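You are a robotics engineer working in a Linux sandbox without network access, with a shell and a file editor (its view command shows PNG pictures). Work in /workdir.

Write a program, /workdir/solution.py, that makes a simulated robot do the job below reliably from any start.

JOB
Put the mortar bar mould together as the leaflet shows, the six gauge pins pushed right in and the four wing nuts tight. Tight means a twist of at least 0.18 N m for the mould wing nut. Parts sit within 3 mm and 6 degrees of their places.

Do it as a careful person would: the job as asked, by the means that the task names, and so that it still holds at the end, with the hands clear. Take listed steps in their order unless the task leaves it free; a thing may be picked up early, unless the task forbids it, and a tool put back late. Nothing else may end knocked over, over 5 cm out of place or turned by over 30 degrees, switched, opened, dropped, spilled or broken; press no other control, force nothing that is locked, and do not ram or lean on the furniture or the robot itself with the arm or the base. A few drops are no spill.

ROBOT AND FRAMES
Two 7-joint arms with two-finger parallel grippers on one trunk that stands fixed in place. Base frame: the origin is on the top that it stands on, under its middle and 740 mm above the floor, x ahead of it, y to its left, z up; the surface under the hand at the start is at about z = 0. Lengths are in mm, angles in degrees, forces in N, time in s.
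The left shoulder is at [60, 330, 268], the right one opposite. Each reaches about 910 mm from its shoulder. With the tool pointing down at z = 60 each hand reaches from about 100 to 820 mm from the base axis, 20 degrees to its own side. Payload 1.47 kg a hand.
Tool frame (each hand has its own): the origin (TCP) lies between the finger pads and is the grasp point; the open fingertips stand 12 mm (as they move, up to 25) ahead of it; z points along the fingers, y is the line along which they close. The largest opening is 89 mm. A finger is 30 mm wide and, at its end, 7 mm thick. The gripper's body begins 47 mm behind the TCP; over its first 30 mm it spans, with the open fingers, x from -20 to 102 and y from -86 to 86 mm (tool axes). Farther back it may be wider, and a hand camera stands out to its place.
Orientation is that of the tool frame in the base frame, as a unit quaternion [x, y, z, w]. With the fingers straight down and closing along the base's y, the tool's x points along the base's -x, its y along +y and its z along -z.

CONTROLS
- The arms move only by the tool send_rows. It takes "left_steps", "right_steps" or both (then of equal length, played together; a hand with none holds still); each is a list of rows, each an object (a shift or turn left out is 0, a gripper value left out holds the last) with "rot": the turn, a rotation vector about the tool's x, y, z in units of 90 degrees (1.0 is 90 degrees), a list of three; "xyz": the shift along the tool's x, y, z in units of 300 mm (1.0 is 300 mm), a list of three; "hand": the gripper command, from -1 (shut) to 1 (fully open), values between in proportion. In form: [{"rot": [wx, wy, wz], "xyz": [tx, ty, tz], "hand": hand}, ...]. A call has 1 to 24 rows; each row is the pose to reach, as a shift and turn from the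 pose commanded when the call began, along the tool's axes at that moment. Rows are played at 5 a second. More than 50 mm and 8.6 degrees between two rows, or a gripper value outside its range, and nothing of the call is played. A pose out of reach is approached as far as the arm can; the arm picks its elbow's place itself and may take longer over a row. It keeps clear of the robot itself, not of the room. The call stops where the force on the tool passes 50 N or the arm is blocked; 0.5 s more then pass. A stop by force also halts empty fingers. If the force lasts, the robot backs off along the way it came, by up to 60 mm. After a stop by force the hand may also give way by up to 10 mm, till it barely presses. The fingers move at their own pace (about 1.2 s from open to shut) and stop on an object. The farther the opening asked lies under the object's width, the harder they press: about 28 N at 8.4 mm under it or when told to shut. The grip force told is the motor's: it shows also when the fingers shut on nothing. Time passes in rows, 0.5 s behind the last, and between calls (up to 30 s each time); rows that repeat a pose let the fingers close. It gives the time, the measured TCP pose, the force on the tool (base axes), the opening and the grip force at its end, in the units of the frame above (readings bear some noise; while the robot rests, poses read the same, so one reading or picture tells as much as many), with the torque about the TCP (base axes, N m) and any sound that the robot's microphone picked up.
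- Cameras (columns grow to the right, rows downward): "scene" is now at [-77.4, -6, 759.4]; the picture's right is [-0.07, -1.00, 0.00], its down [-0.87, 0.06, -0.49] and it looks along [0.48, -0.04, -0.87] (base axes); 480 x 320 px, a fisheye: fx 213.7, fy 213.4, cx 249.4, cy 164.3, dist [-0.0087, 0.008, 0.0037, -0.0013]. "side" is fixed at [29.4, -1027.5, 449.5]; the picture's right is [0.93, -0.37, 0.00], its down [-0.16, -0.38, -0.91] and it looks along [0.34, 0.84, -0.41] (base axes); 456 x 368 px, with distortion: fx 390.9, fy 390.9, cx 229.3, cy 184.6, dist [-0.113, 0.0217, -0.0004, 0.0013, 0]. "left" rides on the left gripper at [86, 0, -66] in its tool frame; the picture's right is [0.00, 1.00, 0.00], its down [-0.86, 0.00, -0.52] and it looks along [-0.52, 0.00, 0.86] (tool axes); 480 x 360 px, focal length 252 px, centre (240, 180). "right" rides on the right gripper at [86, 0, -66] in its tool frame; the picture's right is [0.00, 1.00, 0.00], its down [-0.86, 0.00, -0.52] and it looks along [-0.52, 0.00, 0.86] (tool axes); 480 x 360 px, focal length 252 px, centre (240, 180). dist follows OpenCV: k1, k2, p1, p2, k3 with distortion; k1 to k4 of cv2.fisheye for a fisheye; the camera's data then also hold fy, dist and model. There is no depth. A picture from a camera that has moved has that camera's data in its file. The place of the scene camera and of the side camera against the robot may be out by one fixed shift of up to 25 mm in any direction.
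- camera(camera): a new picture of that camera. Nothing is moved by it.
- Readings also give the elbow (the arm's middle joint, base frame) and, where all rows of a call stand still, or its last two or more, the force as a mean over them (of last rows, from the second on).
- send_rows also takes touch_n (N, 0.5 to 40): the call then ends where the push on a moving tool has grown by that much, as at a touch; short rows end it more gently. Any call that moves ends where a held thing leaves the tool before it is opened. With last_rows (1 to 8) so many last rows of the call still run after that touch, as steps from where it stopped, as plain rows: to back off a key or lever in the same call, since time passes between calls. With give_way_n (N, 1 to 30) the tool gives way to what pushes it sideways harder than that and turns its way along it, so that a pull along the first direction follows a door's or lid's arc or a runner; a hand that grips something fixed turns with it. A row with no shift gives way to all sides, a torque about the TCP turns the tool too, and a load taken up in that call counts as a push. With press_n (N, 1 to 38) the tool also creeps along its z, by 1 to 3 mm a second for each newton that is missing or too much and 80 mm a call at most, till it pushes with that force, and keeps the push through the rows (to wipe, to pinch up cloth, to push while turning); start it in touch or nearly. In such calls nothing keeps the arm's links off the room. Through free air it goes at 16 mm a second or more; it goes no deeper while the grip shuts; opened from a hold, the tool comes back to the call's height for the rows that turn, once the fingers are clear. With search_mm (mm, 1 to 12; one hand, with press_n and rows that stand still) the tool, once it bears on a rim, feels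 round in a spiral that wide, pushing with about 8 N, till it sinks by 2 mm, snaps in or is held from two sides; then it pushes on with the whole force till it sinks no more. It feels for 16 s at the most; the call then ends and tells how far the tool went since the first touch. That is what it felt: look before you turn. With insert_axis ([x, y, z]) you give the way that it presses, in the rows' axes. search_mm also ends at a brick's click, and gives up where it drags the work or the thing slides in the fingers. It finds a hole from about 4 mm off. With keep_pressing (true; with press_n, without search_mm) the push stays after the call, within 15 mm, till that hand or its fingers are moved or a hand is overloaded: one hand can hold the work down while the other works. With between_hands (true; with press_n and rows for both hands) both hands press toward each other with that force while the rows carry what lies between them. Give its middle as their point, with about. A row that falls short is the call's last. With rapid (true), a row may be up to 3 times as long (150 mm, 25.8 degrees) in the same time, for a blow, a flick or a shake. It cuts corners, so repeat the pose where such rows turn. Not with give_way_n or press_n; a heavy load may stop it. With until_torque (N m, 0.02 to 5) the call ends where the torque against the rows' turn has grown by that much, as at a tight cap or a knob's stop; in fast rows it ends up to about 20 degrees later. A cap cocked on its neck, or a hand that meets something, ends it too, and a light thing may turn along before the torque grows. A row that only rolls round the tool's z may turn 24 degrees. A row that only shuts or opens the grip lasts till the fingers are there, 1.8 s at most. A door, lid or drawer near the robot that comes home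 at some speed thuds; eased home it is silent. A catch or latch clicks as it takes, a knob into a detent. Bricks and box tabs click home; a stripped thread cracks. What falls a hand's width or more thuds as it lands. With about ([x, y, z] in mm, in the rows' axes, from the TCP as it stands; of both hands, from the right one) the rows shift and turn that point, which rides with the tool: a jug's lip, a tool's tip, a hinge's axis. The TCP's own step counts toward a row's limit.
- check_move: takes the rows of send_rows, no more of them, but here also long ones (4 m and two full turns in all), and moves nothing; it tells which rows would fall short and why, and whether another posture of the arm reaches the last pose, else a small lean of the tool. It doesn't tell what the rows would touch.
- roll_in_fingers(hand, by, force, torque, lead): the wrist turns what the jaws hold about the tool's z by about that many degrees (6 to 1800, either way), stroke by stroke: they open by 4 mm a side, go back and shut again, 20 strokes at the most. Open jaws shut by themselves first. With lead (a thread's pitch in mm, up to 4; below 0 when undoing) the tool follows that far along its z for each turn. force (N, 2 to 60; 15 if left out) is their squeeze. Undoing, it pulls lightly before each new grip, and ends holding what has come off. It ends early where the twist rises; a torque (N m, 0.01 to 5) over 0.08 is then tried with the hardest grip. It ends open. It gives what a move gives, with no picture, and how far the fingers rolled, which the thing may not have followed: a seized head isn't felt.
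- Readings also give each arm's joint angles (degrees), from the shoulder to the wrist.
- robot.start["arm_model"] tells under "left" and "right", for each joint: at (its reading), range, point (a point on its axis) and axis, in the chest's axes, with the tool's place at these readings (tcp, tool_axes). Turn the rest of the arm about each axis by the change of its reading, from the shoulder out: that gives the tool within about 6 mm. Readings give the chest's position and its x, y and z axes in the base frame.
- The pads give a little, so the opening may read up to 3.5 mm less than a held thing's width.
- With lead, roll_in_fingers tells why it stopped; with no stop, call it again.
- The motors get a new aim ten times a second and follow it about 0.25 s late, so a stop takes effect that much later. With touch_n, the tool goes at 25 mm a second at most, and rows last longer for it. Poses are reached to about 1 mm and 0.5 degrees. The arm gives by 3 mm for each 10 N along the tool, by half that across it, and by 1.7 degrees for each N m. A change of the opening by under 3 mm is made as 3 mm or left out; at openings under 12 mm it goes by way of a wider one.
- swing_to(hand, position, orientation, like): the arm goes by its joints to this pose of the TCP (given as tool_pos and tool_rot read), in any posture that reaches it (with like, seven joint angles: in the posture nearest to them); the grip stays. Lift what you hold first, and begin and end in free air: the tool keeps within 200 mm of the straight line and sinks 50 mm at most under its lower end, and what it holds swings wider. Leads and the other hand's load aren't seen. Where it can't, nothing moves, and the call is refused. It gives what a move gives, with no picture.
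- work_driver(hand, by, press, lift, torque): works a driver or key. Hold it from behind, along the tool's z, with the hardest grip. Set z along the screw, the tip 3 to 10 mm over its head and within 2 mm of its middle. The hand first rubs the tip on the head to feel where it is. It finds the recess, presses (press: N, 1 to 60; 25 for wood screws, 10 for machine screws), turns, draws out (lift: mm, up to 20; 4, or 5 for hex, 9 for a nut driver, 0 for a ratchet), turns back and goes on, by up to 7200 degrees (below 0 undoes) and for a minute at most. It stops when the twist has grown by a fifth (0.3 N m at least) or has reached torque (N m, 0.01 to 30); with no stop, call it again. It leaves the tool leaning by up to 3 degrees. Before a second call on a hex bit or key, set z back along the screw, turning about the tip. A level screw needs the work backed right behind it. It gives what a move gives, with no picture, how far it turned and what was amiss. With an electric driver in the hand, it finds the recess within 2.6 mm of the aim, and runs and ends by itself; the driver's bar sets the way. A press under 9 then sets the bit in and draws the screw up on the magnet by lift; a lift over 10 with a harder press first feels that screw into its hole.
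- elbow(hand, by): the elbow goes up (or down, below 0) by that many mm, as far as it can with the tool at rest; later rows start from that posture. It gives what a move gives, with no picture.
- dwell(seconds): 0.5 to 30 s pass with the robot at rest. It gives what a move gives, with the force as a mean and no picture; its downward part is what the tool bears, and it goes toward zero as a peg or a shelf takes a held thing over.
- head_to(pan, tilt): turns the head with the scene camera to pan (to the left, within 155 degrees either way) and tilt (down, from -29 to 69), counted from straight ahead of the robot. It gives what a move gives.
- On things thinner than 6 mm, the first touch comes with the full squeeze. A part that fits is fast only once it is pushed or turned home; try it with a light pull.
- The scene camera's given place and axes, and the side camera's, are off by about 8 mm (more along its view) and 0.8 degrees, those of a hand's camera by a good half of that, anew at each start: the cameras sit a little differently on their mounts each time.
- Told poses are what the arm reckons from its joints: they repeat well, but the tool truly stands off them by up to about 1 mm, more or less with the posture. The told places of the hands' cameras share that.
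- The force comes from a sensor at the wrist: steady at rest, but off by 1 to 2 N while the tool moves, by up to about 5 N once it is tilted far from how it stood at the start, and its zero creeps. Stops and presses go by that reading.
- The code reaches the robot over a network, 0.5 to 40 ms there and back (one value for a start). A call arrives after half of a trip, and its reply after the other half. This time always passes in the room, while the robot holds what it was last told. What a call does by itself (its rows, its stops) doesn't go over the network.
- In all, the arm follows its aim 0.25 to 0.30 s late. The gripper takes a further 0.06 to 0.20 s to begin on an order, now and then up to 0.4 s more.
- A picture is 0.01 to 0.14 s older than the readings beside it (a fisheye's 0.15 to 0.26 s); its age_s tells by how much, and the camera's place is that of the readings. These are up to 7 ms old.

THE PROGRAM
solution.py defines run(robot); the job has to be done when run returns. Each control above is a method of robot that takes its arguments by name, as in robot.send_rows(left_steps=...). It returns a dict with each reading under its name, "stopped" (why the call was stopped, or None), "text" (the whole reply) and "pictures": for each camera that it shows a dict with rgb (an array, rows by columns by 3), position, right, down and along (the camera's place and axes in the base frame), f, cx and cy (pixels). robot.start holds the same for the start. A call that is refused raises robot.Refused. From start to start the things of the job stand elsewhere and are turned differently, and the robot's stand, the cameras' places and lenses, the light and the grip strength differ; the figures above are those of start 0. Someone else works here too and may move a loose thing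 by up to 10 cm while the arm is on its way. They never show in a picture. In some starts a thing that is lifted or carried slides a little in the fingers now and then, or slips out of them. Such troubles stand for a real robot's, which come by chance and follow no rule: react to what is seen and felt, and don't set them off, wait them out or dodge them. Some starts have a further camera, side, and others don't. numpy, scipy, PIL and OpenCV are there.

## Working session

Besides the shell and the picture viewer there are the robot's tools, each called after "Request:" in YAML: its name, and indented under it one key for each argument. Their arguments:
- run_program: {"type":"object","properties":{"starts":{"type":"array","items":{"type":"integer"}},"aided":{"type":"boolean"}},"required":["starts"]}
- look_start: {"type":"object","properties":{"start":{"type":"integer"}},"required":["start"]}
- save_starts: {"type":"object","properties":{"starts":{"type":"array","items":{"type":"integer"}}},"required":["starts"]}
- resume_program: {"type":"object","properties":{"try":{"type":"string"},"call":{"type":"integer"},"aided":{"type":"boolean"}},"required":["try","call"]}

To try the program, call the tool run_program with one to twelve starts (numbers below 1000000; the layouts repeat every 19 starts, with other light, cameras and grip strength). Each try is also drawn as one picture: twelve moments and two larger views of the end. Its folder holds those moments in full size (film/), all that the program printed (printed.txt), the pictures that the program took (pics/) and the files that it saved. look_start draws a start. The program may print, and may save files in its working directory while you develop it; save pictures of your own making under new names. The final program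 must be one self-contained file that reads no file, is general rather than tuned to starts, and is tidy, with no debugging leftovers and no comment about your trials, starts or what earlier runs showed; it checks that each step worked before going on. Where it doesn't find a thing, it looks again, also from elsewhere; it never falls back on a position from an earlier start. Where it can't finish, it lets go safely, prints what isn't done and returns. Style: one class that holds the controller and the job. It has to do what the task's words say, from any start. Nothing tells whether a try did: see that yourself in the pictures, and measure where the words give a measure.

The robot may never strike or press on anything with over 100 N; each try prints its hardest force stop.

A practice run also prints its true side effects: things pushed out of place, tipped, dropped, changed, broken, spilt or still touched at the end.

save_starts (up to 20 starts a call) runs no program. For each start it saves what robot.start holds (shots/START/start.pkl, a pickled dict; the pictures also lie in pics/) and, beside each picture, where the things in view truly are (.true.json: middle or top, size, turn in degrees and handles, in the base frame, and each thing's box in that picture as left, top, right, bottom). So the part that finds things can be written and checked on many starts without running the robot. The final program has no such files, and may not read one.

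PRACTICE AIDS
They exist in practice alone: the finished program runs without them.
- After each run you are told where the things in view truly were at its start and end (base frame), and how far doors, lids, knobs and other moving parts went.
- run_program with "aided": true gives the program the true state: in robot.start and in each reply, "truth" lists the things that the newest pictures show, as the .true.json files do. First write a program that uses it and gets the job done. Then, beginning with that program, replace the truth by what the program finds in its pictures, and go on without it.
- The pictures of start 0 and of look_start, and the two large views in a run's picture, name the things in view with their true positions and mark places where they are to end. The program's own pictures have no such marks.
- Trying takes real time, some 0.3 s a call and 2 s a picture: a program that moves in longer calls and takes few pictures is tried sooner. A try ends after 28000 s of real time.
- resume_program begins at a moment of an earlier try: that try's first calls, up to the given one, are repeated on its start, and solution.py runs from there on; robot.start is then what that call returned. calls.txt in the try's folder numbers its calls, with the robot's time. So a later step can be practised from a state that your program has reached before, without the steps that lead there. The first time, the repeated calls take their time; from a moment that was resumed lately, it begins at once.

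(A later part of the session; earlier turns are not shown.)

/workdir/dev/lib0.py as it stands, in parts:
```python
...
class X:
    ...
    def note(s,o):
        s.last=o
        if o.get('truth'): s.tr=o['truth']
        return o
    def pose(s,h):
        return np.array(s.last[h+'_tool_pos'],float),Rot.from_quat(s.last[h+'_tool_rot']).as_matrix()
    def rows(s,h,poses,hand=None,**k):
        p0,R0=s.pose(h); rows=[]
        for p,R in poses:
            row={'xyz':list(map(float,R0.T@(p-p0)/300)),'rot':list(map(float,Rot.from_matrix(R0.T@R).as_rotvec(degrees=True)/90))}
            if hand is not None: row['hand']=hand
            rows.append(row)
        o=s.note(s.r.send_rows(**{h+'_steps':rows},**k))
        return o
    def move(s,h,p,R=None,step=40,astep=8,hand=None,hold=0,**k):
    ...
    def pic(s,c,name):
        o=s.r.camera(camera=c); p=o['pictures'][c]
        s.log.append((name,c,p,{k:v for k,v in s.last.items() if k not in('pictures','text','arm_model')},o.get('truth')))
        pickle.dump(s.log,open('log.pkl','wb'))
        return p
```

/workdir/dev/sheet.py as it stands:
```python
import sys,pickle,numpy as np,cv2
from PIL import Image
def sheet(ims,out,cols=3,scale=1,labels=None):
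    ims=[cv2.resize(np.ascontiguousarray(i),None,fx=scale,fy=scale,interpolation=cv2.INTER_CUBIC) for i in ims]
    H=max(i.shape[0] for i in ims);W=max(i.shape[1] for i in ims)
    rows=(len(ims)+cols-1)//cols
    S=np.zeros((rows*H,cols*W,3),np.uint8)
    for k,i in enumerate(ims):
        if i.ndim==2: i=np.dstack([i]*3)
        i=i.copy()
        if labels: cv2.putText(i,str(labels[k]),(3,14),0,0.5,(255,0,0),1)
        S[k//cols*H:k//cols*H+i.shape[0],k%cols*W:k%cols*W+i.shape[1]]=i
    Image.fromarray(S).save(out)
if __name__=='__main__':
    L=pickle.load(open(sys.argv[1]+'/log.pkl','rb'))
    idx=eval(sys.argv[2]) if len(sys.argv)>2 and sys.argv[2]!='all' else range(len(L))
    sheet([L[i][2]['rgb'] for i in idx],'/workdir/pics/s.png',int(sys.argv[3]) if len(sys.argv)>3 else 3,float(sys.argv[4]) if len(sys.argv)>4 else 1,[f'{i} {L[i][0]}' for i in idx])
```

```bash
cd /workdir; d=$(ls -d runs/*/ | tail -1); cut -c1-200 $d/printed.txt | grep -v '^move'; python3 dev/sheet.py $d all 4 0.75
```

```text
small (0, 0, 0) [ 0.1 -0.4  0.3] [0. 0. 0.] 4.8 4.6
small (0, 0, 0) [0. 0. 0.] [0. 0. 0.] 5.6 5.2
small (0.3, 0, 0) [ 1.2  0.  -0.1] [0. 0. 0.] 6.3 6.3
small (0.3, 0, 0) [0. 0. 0.] [0. 0. 0.] 7.1 6.9
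small (0.3, 0, 0) [0. 0. 0.] [0. 0. 0.] 7.8 7.6
small (-0.3, 0, 0) [0. 0. 0.] [0. 0. 0.] 8.6 8.3
small (-0.3, 0, 0) [0. 0. 0.] [0. 0. 0.] 9.3 9.0
small (-0.3, 0, 0) [0. 0. 0.] [0. 0. 0.] 10.1 9.7
small (0, 0.5, 0) [-0.9  1.   0.1] [0. 0. 0.] 10.9 10.3
small (0, 0.5, 0) [-0.1  0.  -0.1] [0. 0. 0.] 11.6 11.3
small (0, -1, 0) [-0.2 -1.2  0. ] [0. 0. 0.] 12.4 11.9
small (0, 0, 0.5) [ 0.   0.1 -0.1] [0. 0. 0.] 13.1 12.7
small (0, 0, 0.5) [0.2 0.2 1. ] [0. 0. 0.] 13.9 13.3
small (0, 0, -1) [-0.1 -0.1 -1.1] [0. 0. 0.] 14.6 14.0
small (3, 0, 0) [ 3.3 -0.6 -0.1] [0.   0.   0.11] 15.4 14.7
small (-3, 0, 0) [-2.5  0.4  0.1] [ 0.    0.   -0.11] 16.1 15.4
small (10, 0, 0) [ 9.4  0.4 -0.2] [0.   0.11 0.  ] 16.9 16.4
small (-10, 0, 0) [-9.9 -0.4  0.3] [-0.   -0.11 -0.  ] 17.6 17.1
small (0, 0, 30) [-0.3 -0.1 30. ] [-0.   -0.11  0.  ] 18.4 17.7
small (0, 0, -30) [  0.    0.1 -30. ] [0.   0.23 0.  ] 19.1 18.4
small (0, 0, 30) [ 0.2  0.2 30. ] [-0.   -0.23  0.  ] 19.9 19.2
small (0, 0, -30) [ -0.1  -0.2 -30.1] [0.   0.23 0.  ] 20.7 19.9
[379.2, 279.8, 100.2] [379.4 279.6 100. ]
grip left 89 88.8 0.1 [0.0, -0.2, 0.0] None
touch 89 88.8 [420.7, 329.7, 12.2] [0.0, 0.4, 0.9] stopped in row 15 (left hand): the force on the tool changed by as much as was asked; the commanded pose now lies on the row's line, as far along as 
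grip left 60 60.1 0.0 [0.1, 0.1, 0.3] None
touch 60 60.1 [420.2, 329.4, 21.3] [-0.1, -0.2, 0.9] stopped in row 12 (left hand): the force on the tool changed by as much as was asked; the commanded pose now lies on the row's line, as far along a
grip left 40 40.0 0.0 [-0.3, -0.4, -0.3] None
touch 40 40.0 [419.7, 330.6, 24.2] [-0.2, -0.1, 0.8] stopped in row 11 (left hand): the force on the tool changed by as much as was asked; the commanded pose now lies on the row's line, as far along a
grip left 25 24.8 0.0 [-0.1, -0.2, 0.1] None
touch 25 24.8 [420.7, 329.7, 25.2] [-0.2, 0.3, 0.6] stopped in row 10 (left hand): the force on the tool changed by as much as was asked; the commanded pose now lies on the row's line, as far along as
grip left 14 14.0 0.0 [-0.2, 0.0, 0.0] None
touch 14 14.0 [420.0, 329.8, 25.5] [-0.4, 0.2, 0.8] stopped in row 10 (left hand): the force on the tool changed by as much as was asked; the commanded pose now lies on the row's line, as far along as
grip left 0 0.0 22.8 [-0.1, -0.1, 0.0] None
touch 0 0.0 [420.4, 330.5, 24.6] [-0.4, 0.0, 0.8] stopped in row 10 (left hand): the force on the tool changed by as much as was asked; the commanded pose now lies on the row's line, as far along as t
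grip left 89 88.3 0.1 [-0.3, 0.0, 0.1] None
swing left [247.8, -81.7, 192.0] [72.5, -0.9, -7.0, 124.2, -0.1, 56.8, -114.6] None
60.2 60.4
swing left [298.3, -65.6, 173.0] [37.4, 9.8, 21.7, 113.6, -1.4, 67.0, -165.2] None
61.9 62.5
swing left [313.2, -82.6, 203.5] [63.4, 18.2, -0.6, 96.1, -8.7, 83.6, 155.1] None
68.9 69.2
swing left [340.6, -54.0, 149.8] [57.6, 6.5, -3.9, 122.9, 0.8, 50.6, 98.3] None
70.8 71.3
swing left [378.0, -81.3, 192.0] [52.9, 11.3, -0.7, 109.0, 0.2, 59.7, 52.1] None
72.5 73.3
swing left [336.5, -81.1, 124.0] [79.6, 13.5, -24.6, 119.7, 7.6, 48.4, 50.6] None
73.7 74.7
swing left [311.8, -80.2, 202.9] [105.5, -10.6, -45.0, 135.8, -22.7, 34.3, 31.6] None
75.1 76.7
swing left [313.4, -129.9, 166.5] [32.3, 16.1, 31.4, 109.7, -10.0, 56.8, -21.8] None
77.3 79.1
swing left [312.5, -226.4, 203.4] [71.2, 45.4, -6.4, 53.7, -1.6, 94.7, -23.7] None
79.2 81.3
```

View /workdir/pics/s.png

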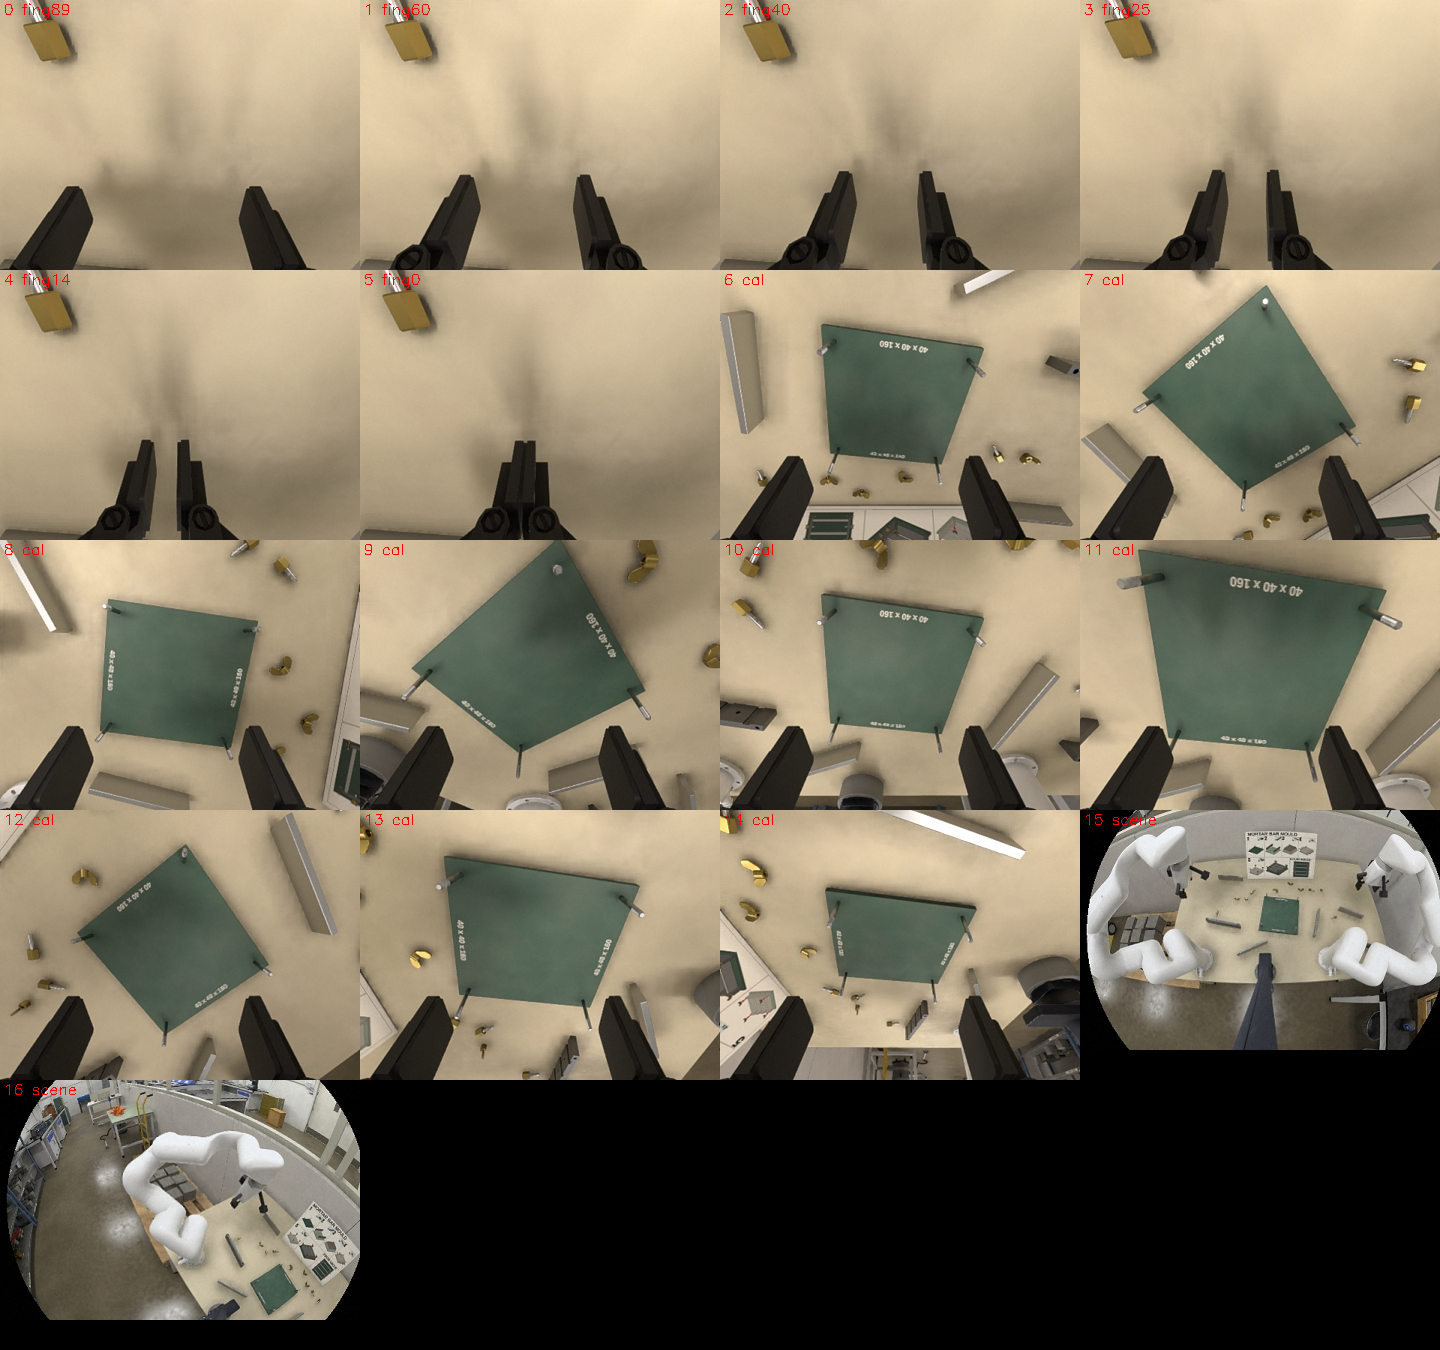

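```bash
cd /workdir; python3 - <<'E'
import pickle,numpy as np,sys
sys.path.insert(0,'dev')
from sheet import sheet
from scipy.spatial.transform import Rotation as Rot
np.set_printoptions(precision=2,suppress=True,linewidth=200)
L=pickle.load(open('runs/003_start0/log.pkl','rb'))
def show(p,o,c):
    R=Rot.from_quat(o[c+'_tool_rot']).as_matrix(); t=np.array(o[c+'_tool_pos'])
    Rc=np.column_stack([p['right'],p['down'],p['along']])
    print(c,R.T@(p['position']-t),Rot.from_matrix(R.T@Rc).as_euler('ZXY',degrees=True),p['f'],p['cx'],p['cy'],p['rgb'].shape)
for n,c,p,o,_ in L[4:12]:
    if c!='scene': show(p,o,c)
ims=[]
for s in range(19):
    st=pickle.load(open(f'shots/{s}/start.pkl','rb'))
    if s<5:
      for c in('left','right'): show(st['pictures'][c],st,c)
    ims.append(st['pictures']['left' if s%2 else 'right']['rgb'])
print([ (len(pickle.load(open(f'shots/{s}/start.pkl','rb'))['pictures'])) for s in range(19)])
sheet(ims[1:17],'pics/s.png',4,.75,list(range(1,17)))
E
```

```text
left [ 86.87   0.68 -65.47] [ 89.84 -31.14  -0.01] 251.9 240.0 180.0 (360, 480, 3)
left [ 86.64   0.68 -65.25] [ 89.85 -31.04   0.02] 251.9 240.0 180.0 (360, 480, 3)
left [ 86.73   0.63 -65.43] [ 89.87 -31.14   0.06] 251.9 240.0 180.0 (360, 480, 3)
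left [ 87.25  -0.03 -65.41] [ 89.87 -31.04  -0.07] 251.9 240.0 180.0 (360, 480, 3)
left [ 86.89  -0.31 -65.27] [ 89.94 -31.12  -0.08] 251.9 240.0 180.0 (360, 480, 3)
left [ 86.47  -0.77 -65.19] [ 89.85 -31.1   -0.03] 251.9 240.0 180.0 (360, 480, 3)
left [ 86.1   -0.97 -65.6 ] [ 89.82 -31.18  -0.04] 251.9 240.0 180.0 (360, 480, 3)
left [ 86.04  -0.53 -65.44] [ 89.89 -31.1   -0.07] 251.9 240.0 180.0 (360, 480, 3)
left [ 87.     0.43 -65.2 ] [ 89.87 -31.11   0.05] 251.9 240.0 180.0 (360, 480, 3)
right [ 86.13  -0.13 -65.43] [ 89.89 -31.16   0.09] 251.9 240.0 180.0 (360, 480, 3)
left [ 85.7    0.63 -65.4 ] [ 90.1  -31.14  -0.03] 251.9 240.0 180.0 (360, 480, 3)
right [ 86.07  -0.37 -65.37] [ 90.05 -31.1    0.01] 251.9 240.0 180.0 (360, 480, 3)
left [ 87.1  -0.9 -65.4] [ 90.09 -31.2    0.17] 251.9 240.0 180.0 (360, 480, 3)
right [ 86.6    0.43 -65.4 ] [ 89.99 -31.18   0.11] 251.9 240.0 180.0 (360, 480, 3)
left [ 86.    0.4 -65.9] [ 89.99 -31.16  -0.1 ] 251.9 240.0 180.0 (360, 480, 3)
right [ 86.4  -0.5 -65.3] [ 89.96 -31.16  -0.07] 251.9 240.0 180.0 (360, 480, 3)
left [ 87.4   0.3 -65.6] [ 89.97 -31.07  -0.05] 251.9 240.0 180.0 (360, 480, 3)
right [ 86.2    0.43 -65.4 ] [ 89.88 -31.1   -0.05] 251.9 240.0 180.0 (360, 480, 3)
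[4, 4, 4, 4, 4, 4, 4, 4, 4, 4, 4, 4, 4, 4, 4, 4, 4, 4, 4]
```

View /workdir/pics/s.png

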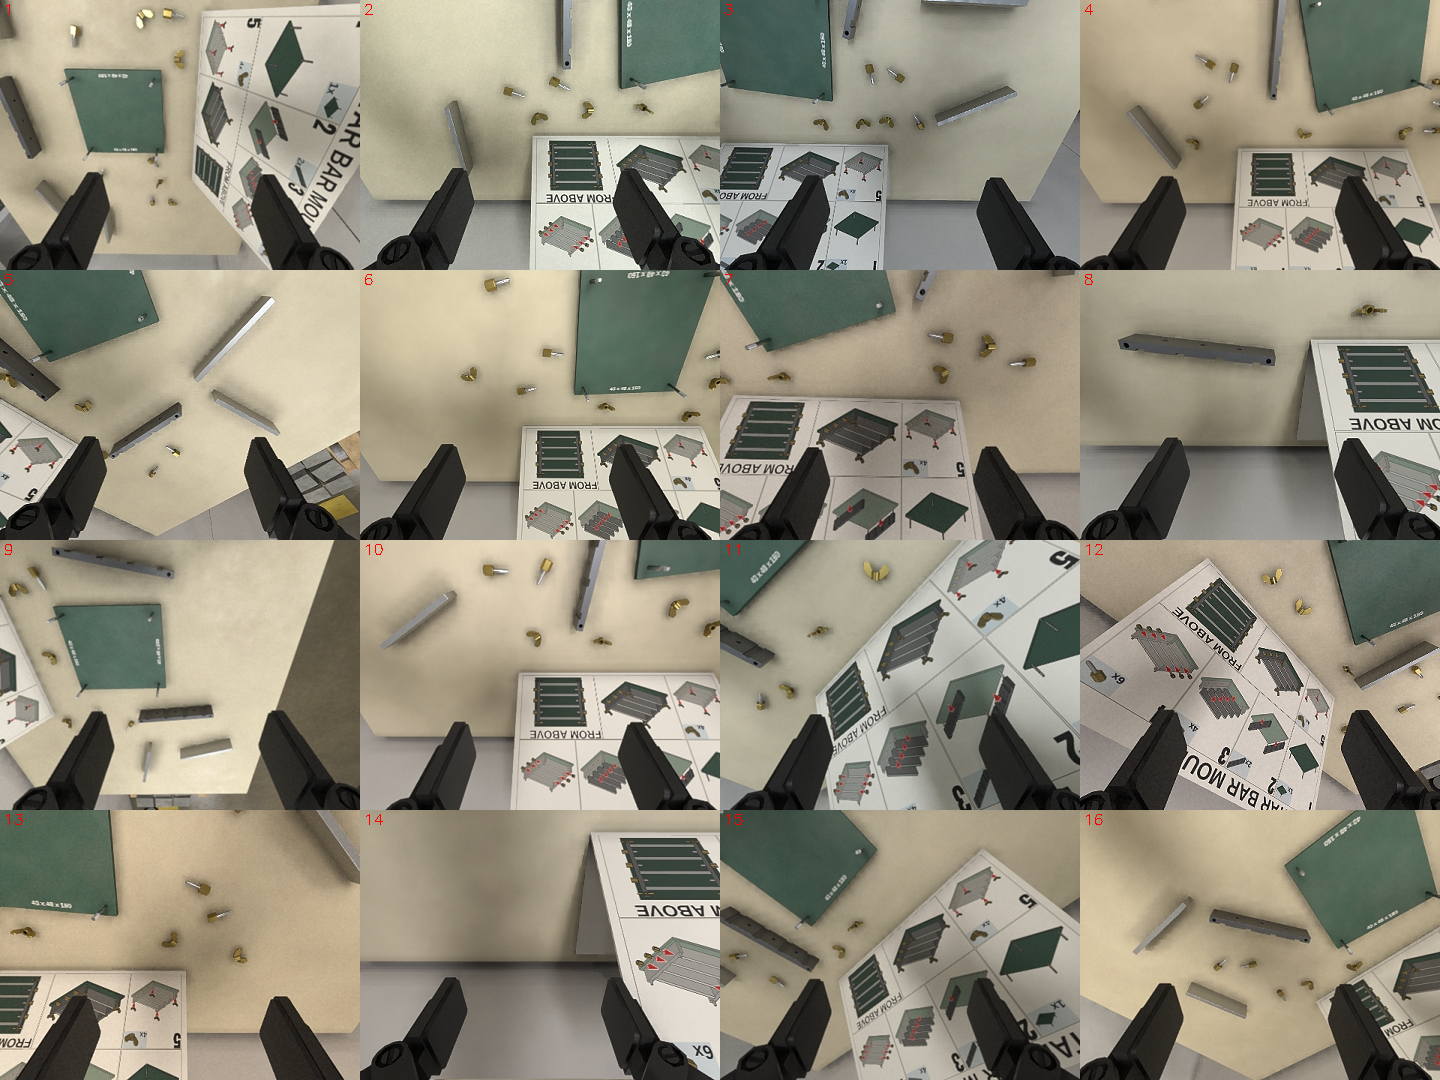

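View /workdir/pics/scenes1.png

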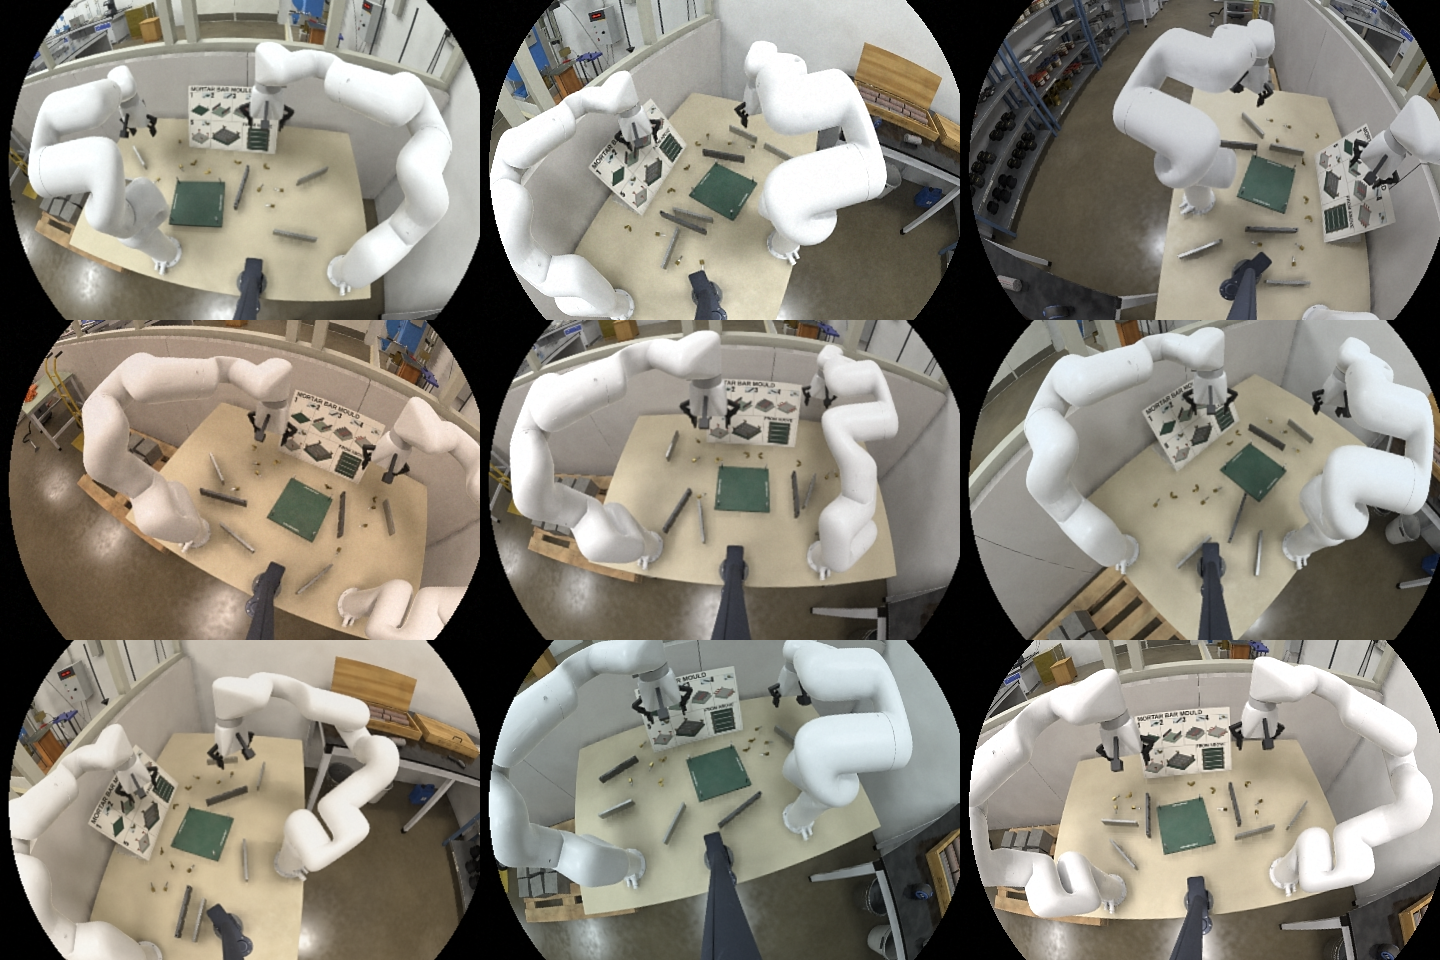

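```bash
cd /workdir; cat > dev/e3.py <<'E'
def run(robot):
    x=X(robot); T=time.time()
    h='left'
    x.move(h,[400,130,60]); x.pic(h,'s')
    for d in [(0,0,0),(.3,0,0),(.3,0,0),(.3,0,0),(.3,0,0),(-.3,0,0),(-.3,0,0),(-.3,0,0),(-.3,0,0),(0,.4,0),(0,.4,0),(0,.4,0),(0,-.4,0),(0,-.4,0),(0,-.4,0),(0,5,0),(0,-5,0),(0,-5,0),(0,5,0),(5,0,0),(-5,0,0),(-5,0,0),(5,0,0)]:
        p0,R0=x.pose(h); o=x.rows(h,[(p0+np.array(d),R0)]); x.pic(h,str(d))
    x.note(robot.dwell(seconds=2)); x.pic(h,'dwell')
E
cat dev/lib0.py dev/e3.py > solution.py
```

```text
(no output)
```

Request:
run_program:
  starts: [0]
  aided: true

```text
start 0: the program ran to its end; ended at 22 s after 50 calls; force stops 0; side effects: none; picture: runs/004_start0/film.png
truly, at the start (base frame, mm): mould base middle [313.0, -81.0, 33.0], turned 82.0 degrees; end plate middle [260.0, 227.0, 20.0], turned -12.0 degrees; gauge pin middle [326.0, 273.0, 7.0], turned -171.0 degrees; gauge pin middle [471.0, 72.0, 7.0], turned -44.0 degrees; gauge pin middle [408.0, 101.0, 7.0], turned -147.0 degrees; mould wall middle [123.0, 64.0, 20.0], turned 114.0 degrees; mould wall middle [579.0, 220.0, 20.0], turned 80.0 degrees; end plate middle [135.0, -508.0, 20.0], turned 166.0 degrees; gauge pin middle [295.0, -392.0, 7.0], turned 110.0 degrees; gauge pin middle [484.0, -285.0, 7.0], turned -114.0 degrees; gauge pin middle [476.0, -349.0, 7.0], turned 177.0 degrees; mould wall middle [325.0, -512.0, 20.0], turned 71.0 degrees; mould wall middle [258.0, -277.0, 20.0], turned -16.0 degrees; mould wing nut middle [478.0, -64.0, 6.0], turned -139.0 degrees; mould wing nut middle [421.0, 162.0, 11.0], turned -93.0 degrees; mould wing nut middle [489.0, -218.0, 6.0], turned 91.0 degrees
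truly, at the end (base frame, mm): mould base middle [313.0, -81.0, 33.0], turned 82.0 degrees; end plate middle [260.0, 227.0, 20.0], turned -12.0 degrees; gauge pin middle [326.0, 273.0, 7.0], turned -171.0 degrees; gauge pin middle [471.0, 72.0, 7.0], turned -44.0 degrees; gauge pin middle [408.0, 101.0, 7.0], turned -147.0 degrees; mould wall middle [123.0, 64.0, 20.0], turned 114.0 degrees; mould wall middle [579.0, 220.0, 20.0], turned 80.0 degrees; end plate middle [135.0, -508.0, 20.0], turned 166.0 degrees; gauge pin middle [295.0, -392.0, 7.0], turned 110.0 degrees; gauge pin middle [484.0, -285.0, 7.0], turned -114.0 degrees; gauge pin middle [476.0, -349.0, 7.0], turned 177.0 degrees; mould wall middle [325.0, -512.0, 20.0], turned 71.0 degrees; mould wall middle [258.0, -277.0, 20.0], turned -16.0 degrees; mould wing nut middle [478.0, -64.0, 6.0], turned -139.0 degrees; mould wing nut middle [421.0, 162.0, 11.0], turned -93.0 degrees; mould wing nut middle [489.0, -218.0, 6.0], turned 91.0 degrees
move left [400. 130.  60.] err [ 0.3  0.1 -0.6] [0.   0.11 0.  ] F [0.1, 0.1, 0.4] w 88.8  []
```

```bash
cd /workdir; d=$(ls -d runs/*/ | tail -1); python3 - $d <<'E'
import pickle,numpy as np,sys,cv2
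np.set_printoptions(precision=2,suppress=True,linewidth=200)
L=pickle.load(open(sys.argv[1]+'log.pkl','rb'))
g=lambda p: cv2.cvtColor(p['rgb'],cv2.COLOR_RGB2GRAY).astype(np.float32)
g0=g(L[0][2]); m=np.zeros(g0.shape,np.uint8); m[150:240,150:340]=1
for n,c,p,o,_ in L:
    W=np.eye(2,3,dtype=np.float32); W[0,2]=-(p['position'][1]-L[0][2]['position'][1])*1.7;W[1,2]=-(p['position'][0]-L[0][2]['position'][0])*1.5
    _,W=cv2.findTransformECC(g0[150:240,150:340],g(p)[150:240,150:340],W,cv2.MOTION_TRANSLATION)
    print('%14s'%n,'tool',np.array(o['left_tool_pos'])-L[0][3]['left_tool_pos'],'cam',p['position']-L[0][2]['position'],'along',1000*(p['along']-L[0][2]['along'])[:2],'img mm',-W[::-1,2]/[1.5,1.75],o['left_joint angles'][:4])
E
```

```text
             s tool [0. 0. 0.] cam [0. 0. 0.] along [0. 0.] img mm [0. 0.] [35.4, 3.9, -4.9, 144.3]
     (0, 0, 0) tool [-0.1 -0.2  0.4] cam [-0.1 -0.1  0.2] along [ 1.3 -0.2] img mm [0.42 0.01] [35.4, 3.9, -4.9, 144.3]
   (0.3, 0, 0) tool [ 0.  -0.2  0.4] cam [-0.1 -0.1  0.3] along [ 1.3 -0.2] img mm [ 0.53 -0.08] [35.4, 3.9, -4.9, 144.3]
   (0.3, 0, 0) tool [ 0.  -0.2  0.4] cam [-0.1 -0.1  0.3] along [ 1.3 -0.2] img mm [ 0.48 -0.07] [35.4, 3.9, -4.9, 144.3]
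   (0.3, 0, 0) tool [ 0.9 -0.1  0.6] cam [ 1.  -0.2  0. ] along [1.1 0. ] img mm [ 1.41 -0.06] [35.4, 4.0, -4.9, 144.1]
   (0.3, 0, 0) tool [ 0.9 -0.2  0.6] cam [ 0.9 -0.2  0. ] along [ 1.2 -0.1] img mm [ 1.36 -0.07] [35.4, 4.0, -4.9, 144.1]
  (-0.3, 0, 0) tool [ 0.9 -0.2  0.6] cam [ 0.9 -0.2  0. ] along [ 1.2 -0.1] img mm [ 1.38 -0.11] [35.4, 4.0, -4.9, 144.1]
  (-0.3, 0, 0) tool [ 0.9 -0.2  0.6] cam [ 0.9 -0.2  0. ] along [ 1.2 -0.1] img mm [ 1.39 -0.11] [35.4, 4.0, -4.9, 144.1]
  (-0.3, 0, 0) tool [-0.6  0.   0.6] cam [-0.1 -0.1  0.2] along [ 1.2 -0.2] img mm [ 0.42 -0.03] [35.4, 3.9, -4.9, 144.3]
  (-0.3, 0, 0) tool [-0.5  0.   0.7] cam [ 0.  -0.1  0.2] along [ 1.2 -0.2] img mm [ 0.48 -0.02] [35.4, 3.9, -4.9, 144.3]
   (0, 0.4, 0) tool [-0.5  0.   0.6] cam [-0.1 -0.1  0.2] along [ 1.2 -0.2] img mm [ 0.42 -0.02] [35.4, 3.9, -4.9, 144.3]
   (0, 0.4, 0) tool [-0.1  0.7  0.6] cam [0.1 1.  0.1] along [1. 0.] img mm [0.42 0.93] [35.3, 3.8, -4.9, 144.4]
   (0, 0.4, 0) tool [-0.2  0.6  0.6] cam [0.  0.9 0.1] along [ 1.  -0.1] img mm [0.42 0.86] [35.3, 3.8, -4.9, 144.4]
  (0, -0.4, 0) tool [-0.2  0.6  0.6] cam [0.  0.9 0.1] along [ 1.  -0.1] img mm [0.42 0.88] [35.3, 3.8, -4.9, 144.4]
  (0, -0.4, 0) tool [-0.4 -0.3  0.5] cam [-0.1 -0.4  0. ] along [ 1.2 -0.3] img mm [ 0.38 -0.07] [35.4, 3.9, -4.8, 144.3]
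  (0, -0.4, 0) tool [-0.3 -0.2  0.4] cam [-0.1 -0.3  0. ] along [ 1.2 -0.2] img mm [0.29 0.01] [35.4, 3.9, -4.8, 144.3]
     (0, 5, 0) tool [-0.1  4.5  0.2] cam [ 0.2  4.6 -0.1] along [ 1.2 -0.2] img mm [0.18 4.22] [35.0, 3.6, -5.1, 144.7]
    (0, -5, 0) tool [-0.3 -0.1  0.4] cam [ 0.   0.  -0.1] along [1.4 0.1] img mm [0.23 0.09] [35.3, 3.9, -4.8, 144.3]
    (0, -5, 0) tool [-0.5 -5.8  0.4] cam [-0.5 -5.4 -0.1] along [1.1 0. ] img mm [ 0.06 -5.08] [35.6, 4.3, -4.4, 143.8]
     (0, 5, 0) tool [-0.3 -0.5  0. ] cam [ 0.1 -0.5 -0.1] along [ 1.2 -0.4] img mm [ 0.19 -0.18] [35.2, 4.0, -4.7, 144.3]
     (5, 0, 0) tool [4.5 0.3 0.3] cam [ 4.9  0.1 -0.2] along [1.3 0. ] img mm [4.11 0.46] [35.0, 4.5, -4.8, 143.5]
    (-5, 0, 0) tool [ 0.  -0.6  0.1] cam [ 0.  -0.2 -0.2] along [ 1.3 -0.1] img mm [ 0.21 -0.3 ] [35.2, 4.0, -4.6, 144.3]
    (-5, 0, 0) tool [-5.3  0.   0.1] cam [-5.2  0.  -0.4] along [ 1.4 -0.4] img mm [-4.34 -0.32] [35.3, 3.2, -4.4, 145.2]
     (5, 0, 0) tool [-0.8 -0.5  0.1] cam [-0.5 -0.3 -0.4] along [0.8 0.1] img mm [-0.37 -0.28] [35.1, 3.9, -4.5, 144.4]
         dwell tool [-1.  -0.6  0.1] cam [-0.7 -0.3 -0.4] along [1. 0.] img mm [-0.53 -0.35] [35.1, 3.9, -4.5, 144.4]
```

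```bash
cd /workdir; cat > dev/a_geom.py <<'E'
"""Assemble the mortar bar mould: end plates, walls, gauge pins and wing nuts, in the leaflet's order."""
import itertools
from types import SimpleNamespace as Bag

import cv2
import numpy as np
from scipy import ndimage
from scipy.spatial.transform import Rotation

# ---------------------------------------------------------------- frames (4 x 4, mm and degrees)

UP = np.array([0.0, 0.0, 1.0])


def unit(v):
    v = np.asarray(v, float)
    return v / np.maximum(np.linalg.norm(v, axis=-1, keepdims=True), 1e-9)


def wrap(angle, period=360.0):
    return (angle + period / 2) % period - period / 2


def frame(origin=(0, 0, 0), axes=None):
    t = np.eye(4)
    t[:3, 3] = origin
    if axes is not None:
        t[:3, :3] = axes
    return t


def shift(x=0.0, y=0.0, z=0.0):
    return frame((x, y, z))


def turn(x=0.0, y=0.0, z=0.0):
    """The frame turned by a rotation vector."""
    return frame(axes=cv2.Rodrigues(np.radians([float(x), float(y), float(z)]))[0])


def nudge(v):
    """A small shift and turn, given as six numbers."""
    return shift(*v[:3]) @ turn(*v[3:])


def flat(x, y, yaw, z=0.0):
    return shift(x, y, z) @ turn(z=yaw)


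def inv(t):
    return frame(-t[:3, :3].T @ t[:3, 3], t[:3, :3].T)


def carry(t, points):
    return np.asarray(points, float) @ t[:3, :3].T + t[:3, 3]


def rotvec(t):
    return Rotation.from_matrix(t[:3, :3]).as_rotvec(degrees=True)


def heading(t):
    return float(np.degrees(np.arctan2(t[1, 0], t[0, 0])))


def gap(a, b):
    return float(np.linalg.norm(a[:3, 3] - b[:3, 3]))


def swing_angle(a, b):
    return float(np.linalg.norm(rotvec(inv(a) @ b)))


def blend(a, b, share):
    t = a @ turn(*(share * rotvec(inv(a) @ b)))
    t[:3, 3] = a[:3, 3] + share * (b[:3, 3] - a[:3, 3])
    return t


DOWN = turn(x=180)

E
cat > dev/b_shape.py <<'E'
# ---------------------------------------------------------------- shapes: edges to look for, solids that hide them

def shape(lines=(), solids=(), rods=(), step=3.0):
    """lines: straight edges; solids: convex bodies as planes; rods: (end, end, radius) with an outline."""
    points, tangents, owner = [np.zeros((0, 3))], [np.zeros((0, 3))], [np.zeros(0, int)]
    for i, (a, b) in enumerate(lines):
        a, b = np.array(a, float), np.array(b, float)
        n = max(1, int(round(np.linalg.norm(b - a) / step)))
        points.append(a + np.outer((np.arange(n) + 0.5) / n, b - a))
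        tangents.append(np.tile(unit(b - a), (n, 1)))
        owner.append(np.full(n, i))
    return Bag(points=np.vstack(points), tangents=np.vstack(tangents), owner=np.concatenate(owner),
               solids=list(solids), rods=list(rods), step=step)


def loop(corners):
    return list(zip(corners, np.roll(corners, -1, axis=0)))


def ngon(radius, n, phase=0.0):
    a = np.radians(phase) + 2 * np.pi * np.arange(n) / n
    return radius * np.column_stack([np.cos(a), np.sin(a)])


def rect(x0, x1, y0, y1):
    return np.array([(x0, y0), (x1, y0), (x1, y1), (x0, y1)], float)


def lift(outline, z, t=np.eye(4)):
    return carry(t, np.column_stack([outline, np.full(len(outline), z)]))


def prism_lines(outline, z0, z1, t=np.eye(4)):
    low, high = lift(outline, z0, t), lift(outline, z1, t)
    return loop(low) + loop(high) + list(zip(low, high))


def prism_solid(outline, z0, z1, t=np.eye(4)):
    """The planes (inside: n.p + d < 0) of a convex, anticlockwise outline drawn out along z."""
    side = np.roll(outline, -1, axis=0) - outline
    normals = unit(np.column_stack([side[:, 1], -side[:, 0], np.zeros(len(side))]))
    planes = np.column_stack([normals, -np.sum(normals[:, :2] * outline, axis=1)])
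    return np.vstack([planes, (0, 0, 1, -z1), (0, 0, -1, z0)]) @ inv(t)


def placed_solids(body, t):
    back = inv(t)
    return [planes @ back for planes in body.solids]


def hidden(points, eye, solids, margin=-0.25):
    """Which points have one of the solids (grown by margin) between them and the eye."""
    result = np.zeros(len(points), bool)
    for planes in solids:
        start = points @ planes[:, :3].T + planes[:, 3] - margin
        rate = (eye - points) @ planes[:, :3].T
        cut = -start / np.where(np.abs(rate) < 1e-9, 1e-9, rate)
        enter = np.where(rate < 0, cut, 0.0).max(axis=1)
        leave = np.where(rate >= 0, cut, 1.0).min(axis=1)
        result |= np.maximum(enter, 0.0) < np.minimum(leave, 1.0)
    return result


def outline_samples(body, eye):
    """The body's edge points and directions, with the outlines of its rods as seen from eye."""
    points, tangents, owner = [body.points], [body.tangents], [body.owner]
    for i, (a, b, radius) in enumerate(body.rods):
        a, b = np.array(a, float), np.array(b, float)
        n = max(2, int(round(np.linalg.norm(b - a) / body.step)))
        axis = a + np.outer((np.arange(n) + 0.5) / n, b - a)
        side = unit(np.cross(b - a, eye - a)) * radius
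        for k, sign in enumerate((1, -1)):
            points.append(axis + sign * side)
            tangents.append(np.tile(unit(b - a), (n, 1)))
            owner.append(np.full(n, 10000 + 2 * i + k))
    return np.vstack(points), np.vstack(tangents), np.concatenate(owner)

E
cat > dev/c_fit.py <<'E'
# ---------------------------------------------------------------- pictures and fitting shapes to them

def project(view, points, camera=None):
    local = carry(inv(view.camera if camera is None else camera), points)
    depth = np.maximum(local[..., 2:], 1e-3)
    if view.dist is None:
        return local[..., :2] / depth * view.f + view.centre
    radius = np.maximum(np.linalg.norm(local[..., :2], axis=-1, keepdims=True), 1e-9)
    angle = np.arctan2(radius, local[..., 2:])
    bent = angle * (1 + sum(k * angle ** (2 * i + 2) for i, k in enumerate(view.dist)))
    return local[..., :2] / radius * bent * view.f + view.centre


def on_plane(view, pixels, z):
    """Where the rays of a hand camera's pixels meet a level plane."""
    pixels = np.asarray(pixels, float)
    rays = np.concatenate([(pixels - view.centre) / view.f, np.ones(pixels.shape[:-1] + (1,))], axis=-1)
    rays = rays @ view.camera[:3, :3].T
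    return view.camera[:3, 3] + rays * (z - view.camera[2, 3]) / np.minimum(rays[..., 2:], -1e-3)


def sample(image, pixels, border=cv2.BORDER_REPLICATE):
    """Bilinear values of an image at an array of pixel places."""
    places = np.clip(pixels, -999, 9999).astype(np.float32).reshape(-1, 2)
    count = len(places)
    places = np.vstack([places, np.zeros((-count % 256 or 256 * (count == 0), 2), np.float32)])
    values = cv2.remap(image, places.reshape(-1, 256, 2), None, cv2.INTER_LINEAR, borderMode=border)
    return values.reshape((-1,) + image.shape[2:])[:count].reshape(pixels.shape[:-1] + image.shape[2:])


def seen_edges(view, body, local, blockers=(), own=False):
    """The edge samples of a body at local (in the camera's frame) that nothing hides."""
    eye = inv(local)[:3, 3]
    points, tangents, owner = outline_samples(body, eye)
    keep = ~hidden(points, eye, body.solids) & (carry(local, points)[:, 2] > 15)
    keep &= ~hidden(carry(local, points), np.zeros(3), blockers, margin=0.6)
    pixels = project(view, carry(local, points), np.eye(4))
    along = project(view, carry(local, points + tangents), np.eye(4)) - pixels
    keep &= np.all((pixels > 2) & (pixels < np.array(view.image.shape[1::-1]) - 3), axis=1)
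    keep &= np.linalg.norm(along, axis=1) > 0.25 * view.f[0] / np.maximum(carry(local, points)[:, 2], 1)
    if not own:
        keep &= sample(view.free, pixels) > 0.99
    along = unit(along[keep])
    return Bag(points=points[keep], pixels=pixels[keep], along=along, owner=owner[keep],
               across=along[:, ::-1] * (1, -1))


def find_edges(view, edges, reach):
    """For each edge sample: how far across it the picture's edge lies (px), and that edge's contrast."""
    offsets = np.arange(-reach - 1, reach + 1.01, 0.5)
    places = edges.pixels[:, None] + offsets[None, :, None] * edges.across[:, None]
    profile = sum(sample(view.image, places + k * edges.along[:, None]) for k in (-1, 0, 1)) / 3
    slope = np.linalg.norm(profile[:, 2:] - profile[:, :-2], axis=2) / np.sqrt(3)
    offsets = offsets[1:-1]
    left, middle, right = slope[:, :-2], slope[:, 1:-1], slope[:, 2:]
    merit = np.where((middle >= left) & (middle > right), np.sqrt(middle), 0.0)
    merit *= np.exp(-0.5 * (offsets[1:-1] / (0.7 * reach)) ** 2)
    best = merit.argmax(axis=1)
    rows = np.arange(len(best))
    a, b, c = left[rows, best], middle[rows, best], right[rows, best]
    found = offsets[1:-1][best] + 0.25 * np.clip((a - c) / np.minimum(a - 2 * b + c, -1e-6), -1, 1)
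    return found, np.where(merit[rows, best] > 0, b, 0.0)


def fit(layout, spread, reaches=(6, 4, 3, 2, 1.5)):
    """Find the numbers x (near 0, within about spread) that lay shapes onto the edges in pictures.

    layout(x) lists (view, shape, its frame as seen from the camera, solids in the way, is it the hand itself).
    """
    spread = np.asarray(spread, float)
    x = np.zeros(len(spread))
    for reach in reaches:
        items = layout(x)
        moved = [layout(x + 0.02 * step) for step in np.eye(len(x))]
        jacobian, miss, weight = [], [], []
        for i, (view, body, local, blockers, own) in enumerate(items):
            edges = seen_edges(view, body, local, blockers, own)
            found, contrast = find_edges(view, edges, reach)
            columns = [project(view, carry(m[i][2], edges.points), np.eye(4)) - edges.pixels for m in moved]
            jacobian.append(np.sum(np.array(columns) * edges.across, axis=2).T / 0.02)
            miss.append(found)
            weight.append(np.clip((contrast - 1.5) / 6, 0, 1))
        jacobian, miss, weight = np.vstack(jacobian), np.concatenate(miss), np.concatenate(weight)
        step = np.zeros(len(x))
        for scale in (1.0, 0.6, 0.4, 0.3):
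            w = weight / (1 + ((miss - jacobian @ step) / (scale * reach)) ** 2) ** 2
            normal = jacobian.T @ (jacobian * w[:, None]) + np.diag(1 / spread ** 2)
            step = np.linalg.solve(normal, jacobian.T @ (w * miss) - x / spread ** 2)
        x = x + step
    support = weight * (np.abs(miss - jacobian @ step) < 0.9)
    return Bag(x=x, count=len(miss), score=float(support.sum() / max(len(miss), 10)),
               doubt=np.sqrt(np.diag(np.linalg.inv(normal))))

E
cat > dev/dbg.py <<'E'
import pickle,sys,glob,os
sys.path.insert(0,'/workdir/dev')
from sheet import sheet
for f in ['a_geom','b_shape','c_fit']: exec(open(f'/workdir/dev/{f}.py').read())
np.set_printoptions(precision=2,suppress=True,linewidth=200)
NOM=shift(86.1,0,-65.5)@turn(y=-31.12)@turn(z=90)
def mkview(p,corr=np.eye(4)):
    cam=frame(p['position'],Rotation.from_matrix(np.column_stack([p['right'],p['down'],p['along']])).as_matrix())
    img=cv2.GaussianBlur(p['rgb'].astype(np.float32),(0,0),0.6)
    return Bag(rgb=p['rgb'],image=img,told=cam,camera=cam@corr,f=np.array([p['f'],p.get('fy',p['f'])]),centre=np.array([p['cx'],p['cy']])-0.5,dist=p.get('dist'),free=np.ones(img.shape[:2],np.float32))
def draw(items,scale=2,crop=None):
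    ims={}
    for view,body,local,bl,own in items:
        if id(view) not in ims: ims[id(view)]=cv2.resize(view.rgb,None,fx=scale,fy=scale,interpolation=cv2.INTER_CUBIC)
        im=ims[id(view)]; e=seen_edges(view,body,local,bl,own)
        for p in (e.pixels+.5)*scale-.5: cv2.circle(im,(int(round(p[0])),int(round(p[1]))),0 if scale<3 else 1,(255,0,0),-1)
    return list(ims.values())
E
cat > dev/m1.py <<'E'
from dbg import *
L=[l for l in pickle.load(open('/workdir/runs/003_start0/log.pkl','rb')) if l[0]=='cal']
V=[mkview(l[2]) for l in L]
print(inv(frame(L[0][3]['left_tool_pos'],Rotation.from_quat(L[0][3]['left_tool_rot']).as_matrix()))@V[0].told); print(NOM)
for v in V: v.free=1-cv2.dilate((cv2.GaussianBlur(v.image,(0,0),2).max(2)<45).astype(np.float32),np.ones((7,7)))*(np.arange(360)[:,None]>230).astype(np.float32)
for h in (8,9,10,11,12):
    o=rect(-102,102,-108,108); B=shape(prism_lines(o,0,h),[prism_solid(o,0,h)])
    lay=lambda x:[(v,B,inv(v.told@nudge(x[:6]))@flat(313+x[6],-81+x[7],82+x[8],x[9]),[],False) for v in V]
    r=fit(lay,[10,10,10,2,2,2,5,5,2,3],(14,10,6,4,3,2,1.5,1.5)); print(h,r)
    if h==10: sheet(draw(lay(r.x),2)[1:7:1],'/workdir/pics/s.png',3,.7); x0=r.x
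for v in V:
    o=rect(-102,102,-108,108); B=shape(prism_lines(o,0,10),[prism_solid(o,0,10)])
    r=fit(lambda x:[(v,B,inv(v.told@nudge(x0[:6]))@flat(313+x0[6]+x[0],-81+x0[7]+x[1],82+x0[8]+x[2],x0[9]+x[3]),[],False)],[5,5,2,3],(3,2,1.5)); print(r.x,r.score)
E
cd dev; python3 m1.py
```

```text
[[  0.    -0.86  -0.52  86.73]
 [  1.     0.     0.     0.63]
 [ -0.    -0.52   0.86 -65.43]
 [  0.     0.     0.     1.  ]]
[[  0.    -0.86  -0.52  86.1 ]
 [  1.     0.     0.     0.  ]
 [  0.    -0.52   0.86 -65.5 ]
 [  0.     0.     0.     1.  ]]
8 namespace(x=array([ 7.64, -6.19,  1.32, -0.18,  0.17, -0.18, -0.55,  0.41,  0.29,  2.46]), count=2975, score=0.969504055023506, doubt=array([0.27, 0.23, 0.2 , 0.04, 0.05, 0.12, 0.04, 0.04, 0.13, 0.22]))
9 namespace(x=array([ 7.65, -6.1 ,  0.87, -0.18,  0.18, -0.25, -0.52,  0.45,  0.37,  1.9 ]), count=2973, score=0.9660897023982016, doubt=array([0.27, 0.23, 0.2 , 0.04, 0.05, 0.12, 0.04, 0.04, 0.13, 0.21]))
10 namespace(x=array([ 7.74, -6.08,  0.66, -0.18,  0.16, -0.27, -0.51,  0.45,  0.39,  1.08]), count=2973, score=0.9638738722832377, doubt=array([0.27, 0.23, 0.2 , 0.04, 0.05, 0.12, 0.04, 0.03, 0.13, 0.22]))
11 namespace(x=array([ 7.8 , -6.13,  0.63, -0.19,  0.15, -0.28, -0.52,  0.45,  0.39,  0.1 ]), count=2986, score=0.9447448288672711, doubt=array([0.27, 0.23, 0.2 , 0.04, 0.05, 0.12, 0.04, 0.03, 0.13, 0.22]))
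12 namespace(x=array([ 7.85, -6.19,  0.62, -0.2 ,  0.14, -0.28, -0.54,  0.45,  0.39, -0.9 ]), count=2985, score=0.9378640865811043, doubt=array([0.27, 0.23, 0.2 , 0.04, 0.05, 0.12, 0.04, 0.03, 0.13, 0.22]))
[ 0.28 -0.08 -0.01 -0.43] 0.9787514428179093
[-0.37  0.04 -0.02 -0.1 ] 0.9846467330336455
[-0.01 -0.12 -0.02  0.1 ] 0.9755523407204054
[ 0.29 -0.04  0.02  0.03] 0.9928046343832128
[-0.21  0.04 -0.01 -0.07] 0.9788074410441248
[ 0.31  0.01 -0.03  0.11] 0.9456629281276094
[-0.1   0.04 -0.01  0.15] 0.9928571428571429
[-0.09 -0.25 -0.03 -0.03] 0.9723225386075156
[-0.1   0.5  -0.02 -0.18] 0.9717489914504026
```

```bash
cd /workdir/dev; cat > m2.py <<'E'
from dbg import *
C=nudge([7.74,-6.08,0.66,-0.18,0.16,-0.27])
L=[l for l in pickle.load(open('/workdir/runs/003_start0/log.pkl','rb')) if l[0][:4]=='fing']
ims=[]
for l in (L[0],L[2]):
    v=mkview(l[2],C); w=l[3]['left_width']; tip=np.interp(w,[0,14,25,40,60,89],[24.9,25.3,25.2,24.2,21.3,12.2])
    items=[]
    for s in(1,-1):
        o=rect(-15,15,w/2,w/2+7) if s>0 else rect(-15,15,-w/2-7,-w/2)
        items.append((v,shape(prism_lines(o,tip-50,tip),[prism_solid(o,tip-50,tip)],step=1.5),inv(NOM@C),[],True))
    v.rgb=(255*(v.rgb/255.)**.5).astype(np.uint8)
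    im=draw(items,4)[0]; ims.append(im[860:,200:1700])
sheet(ims,'/workdir/pics/s.png',1)
E
python3 m2.py
```

```text
(no output)
```

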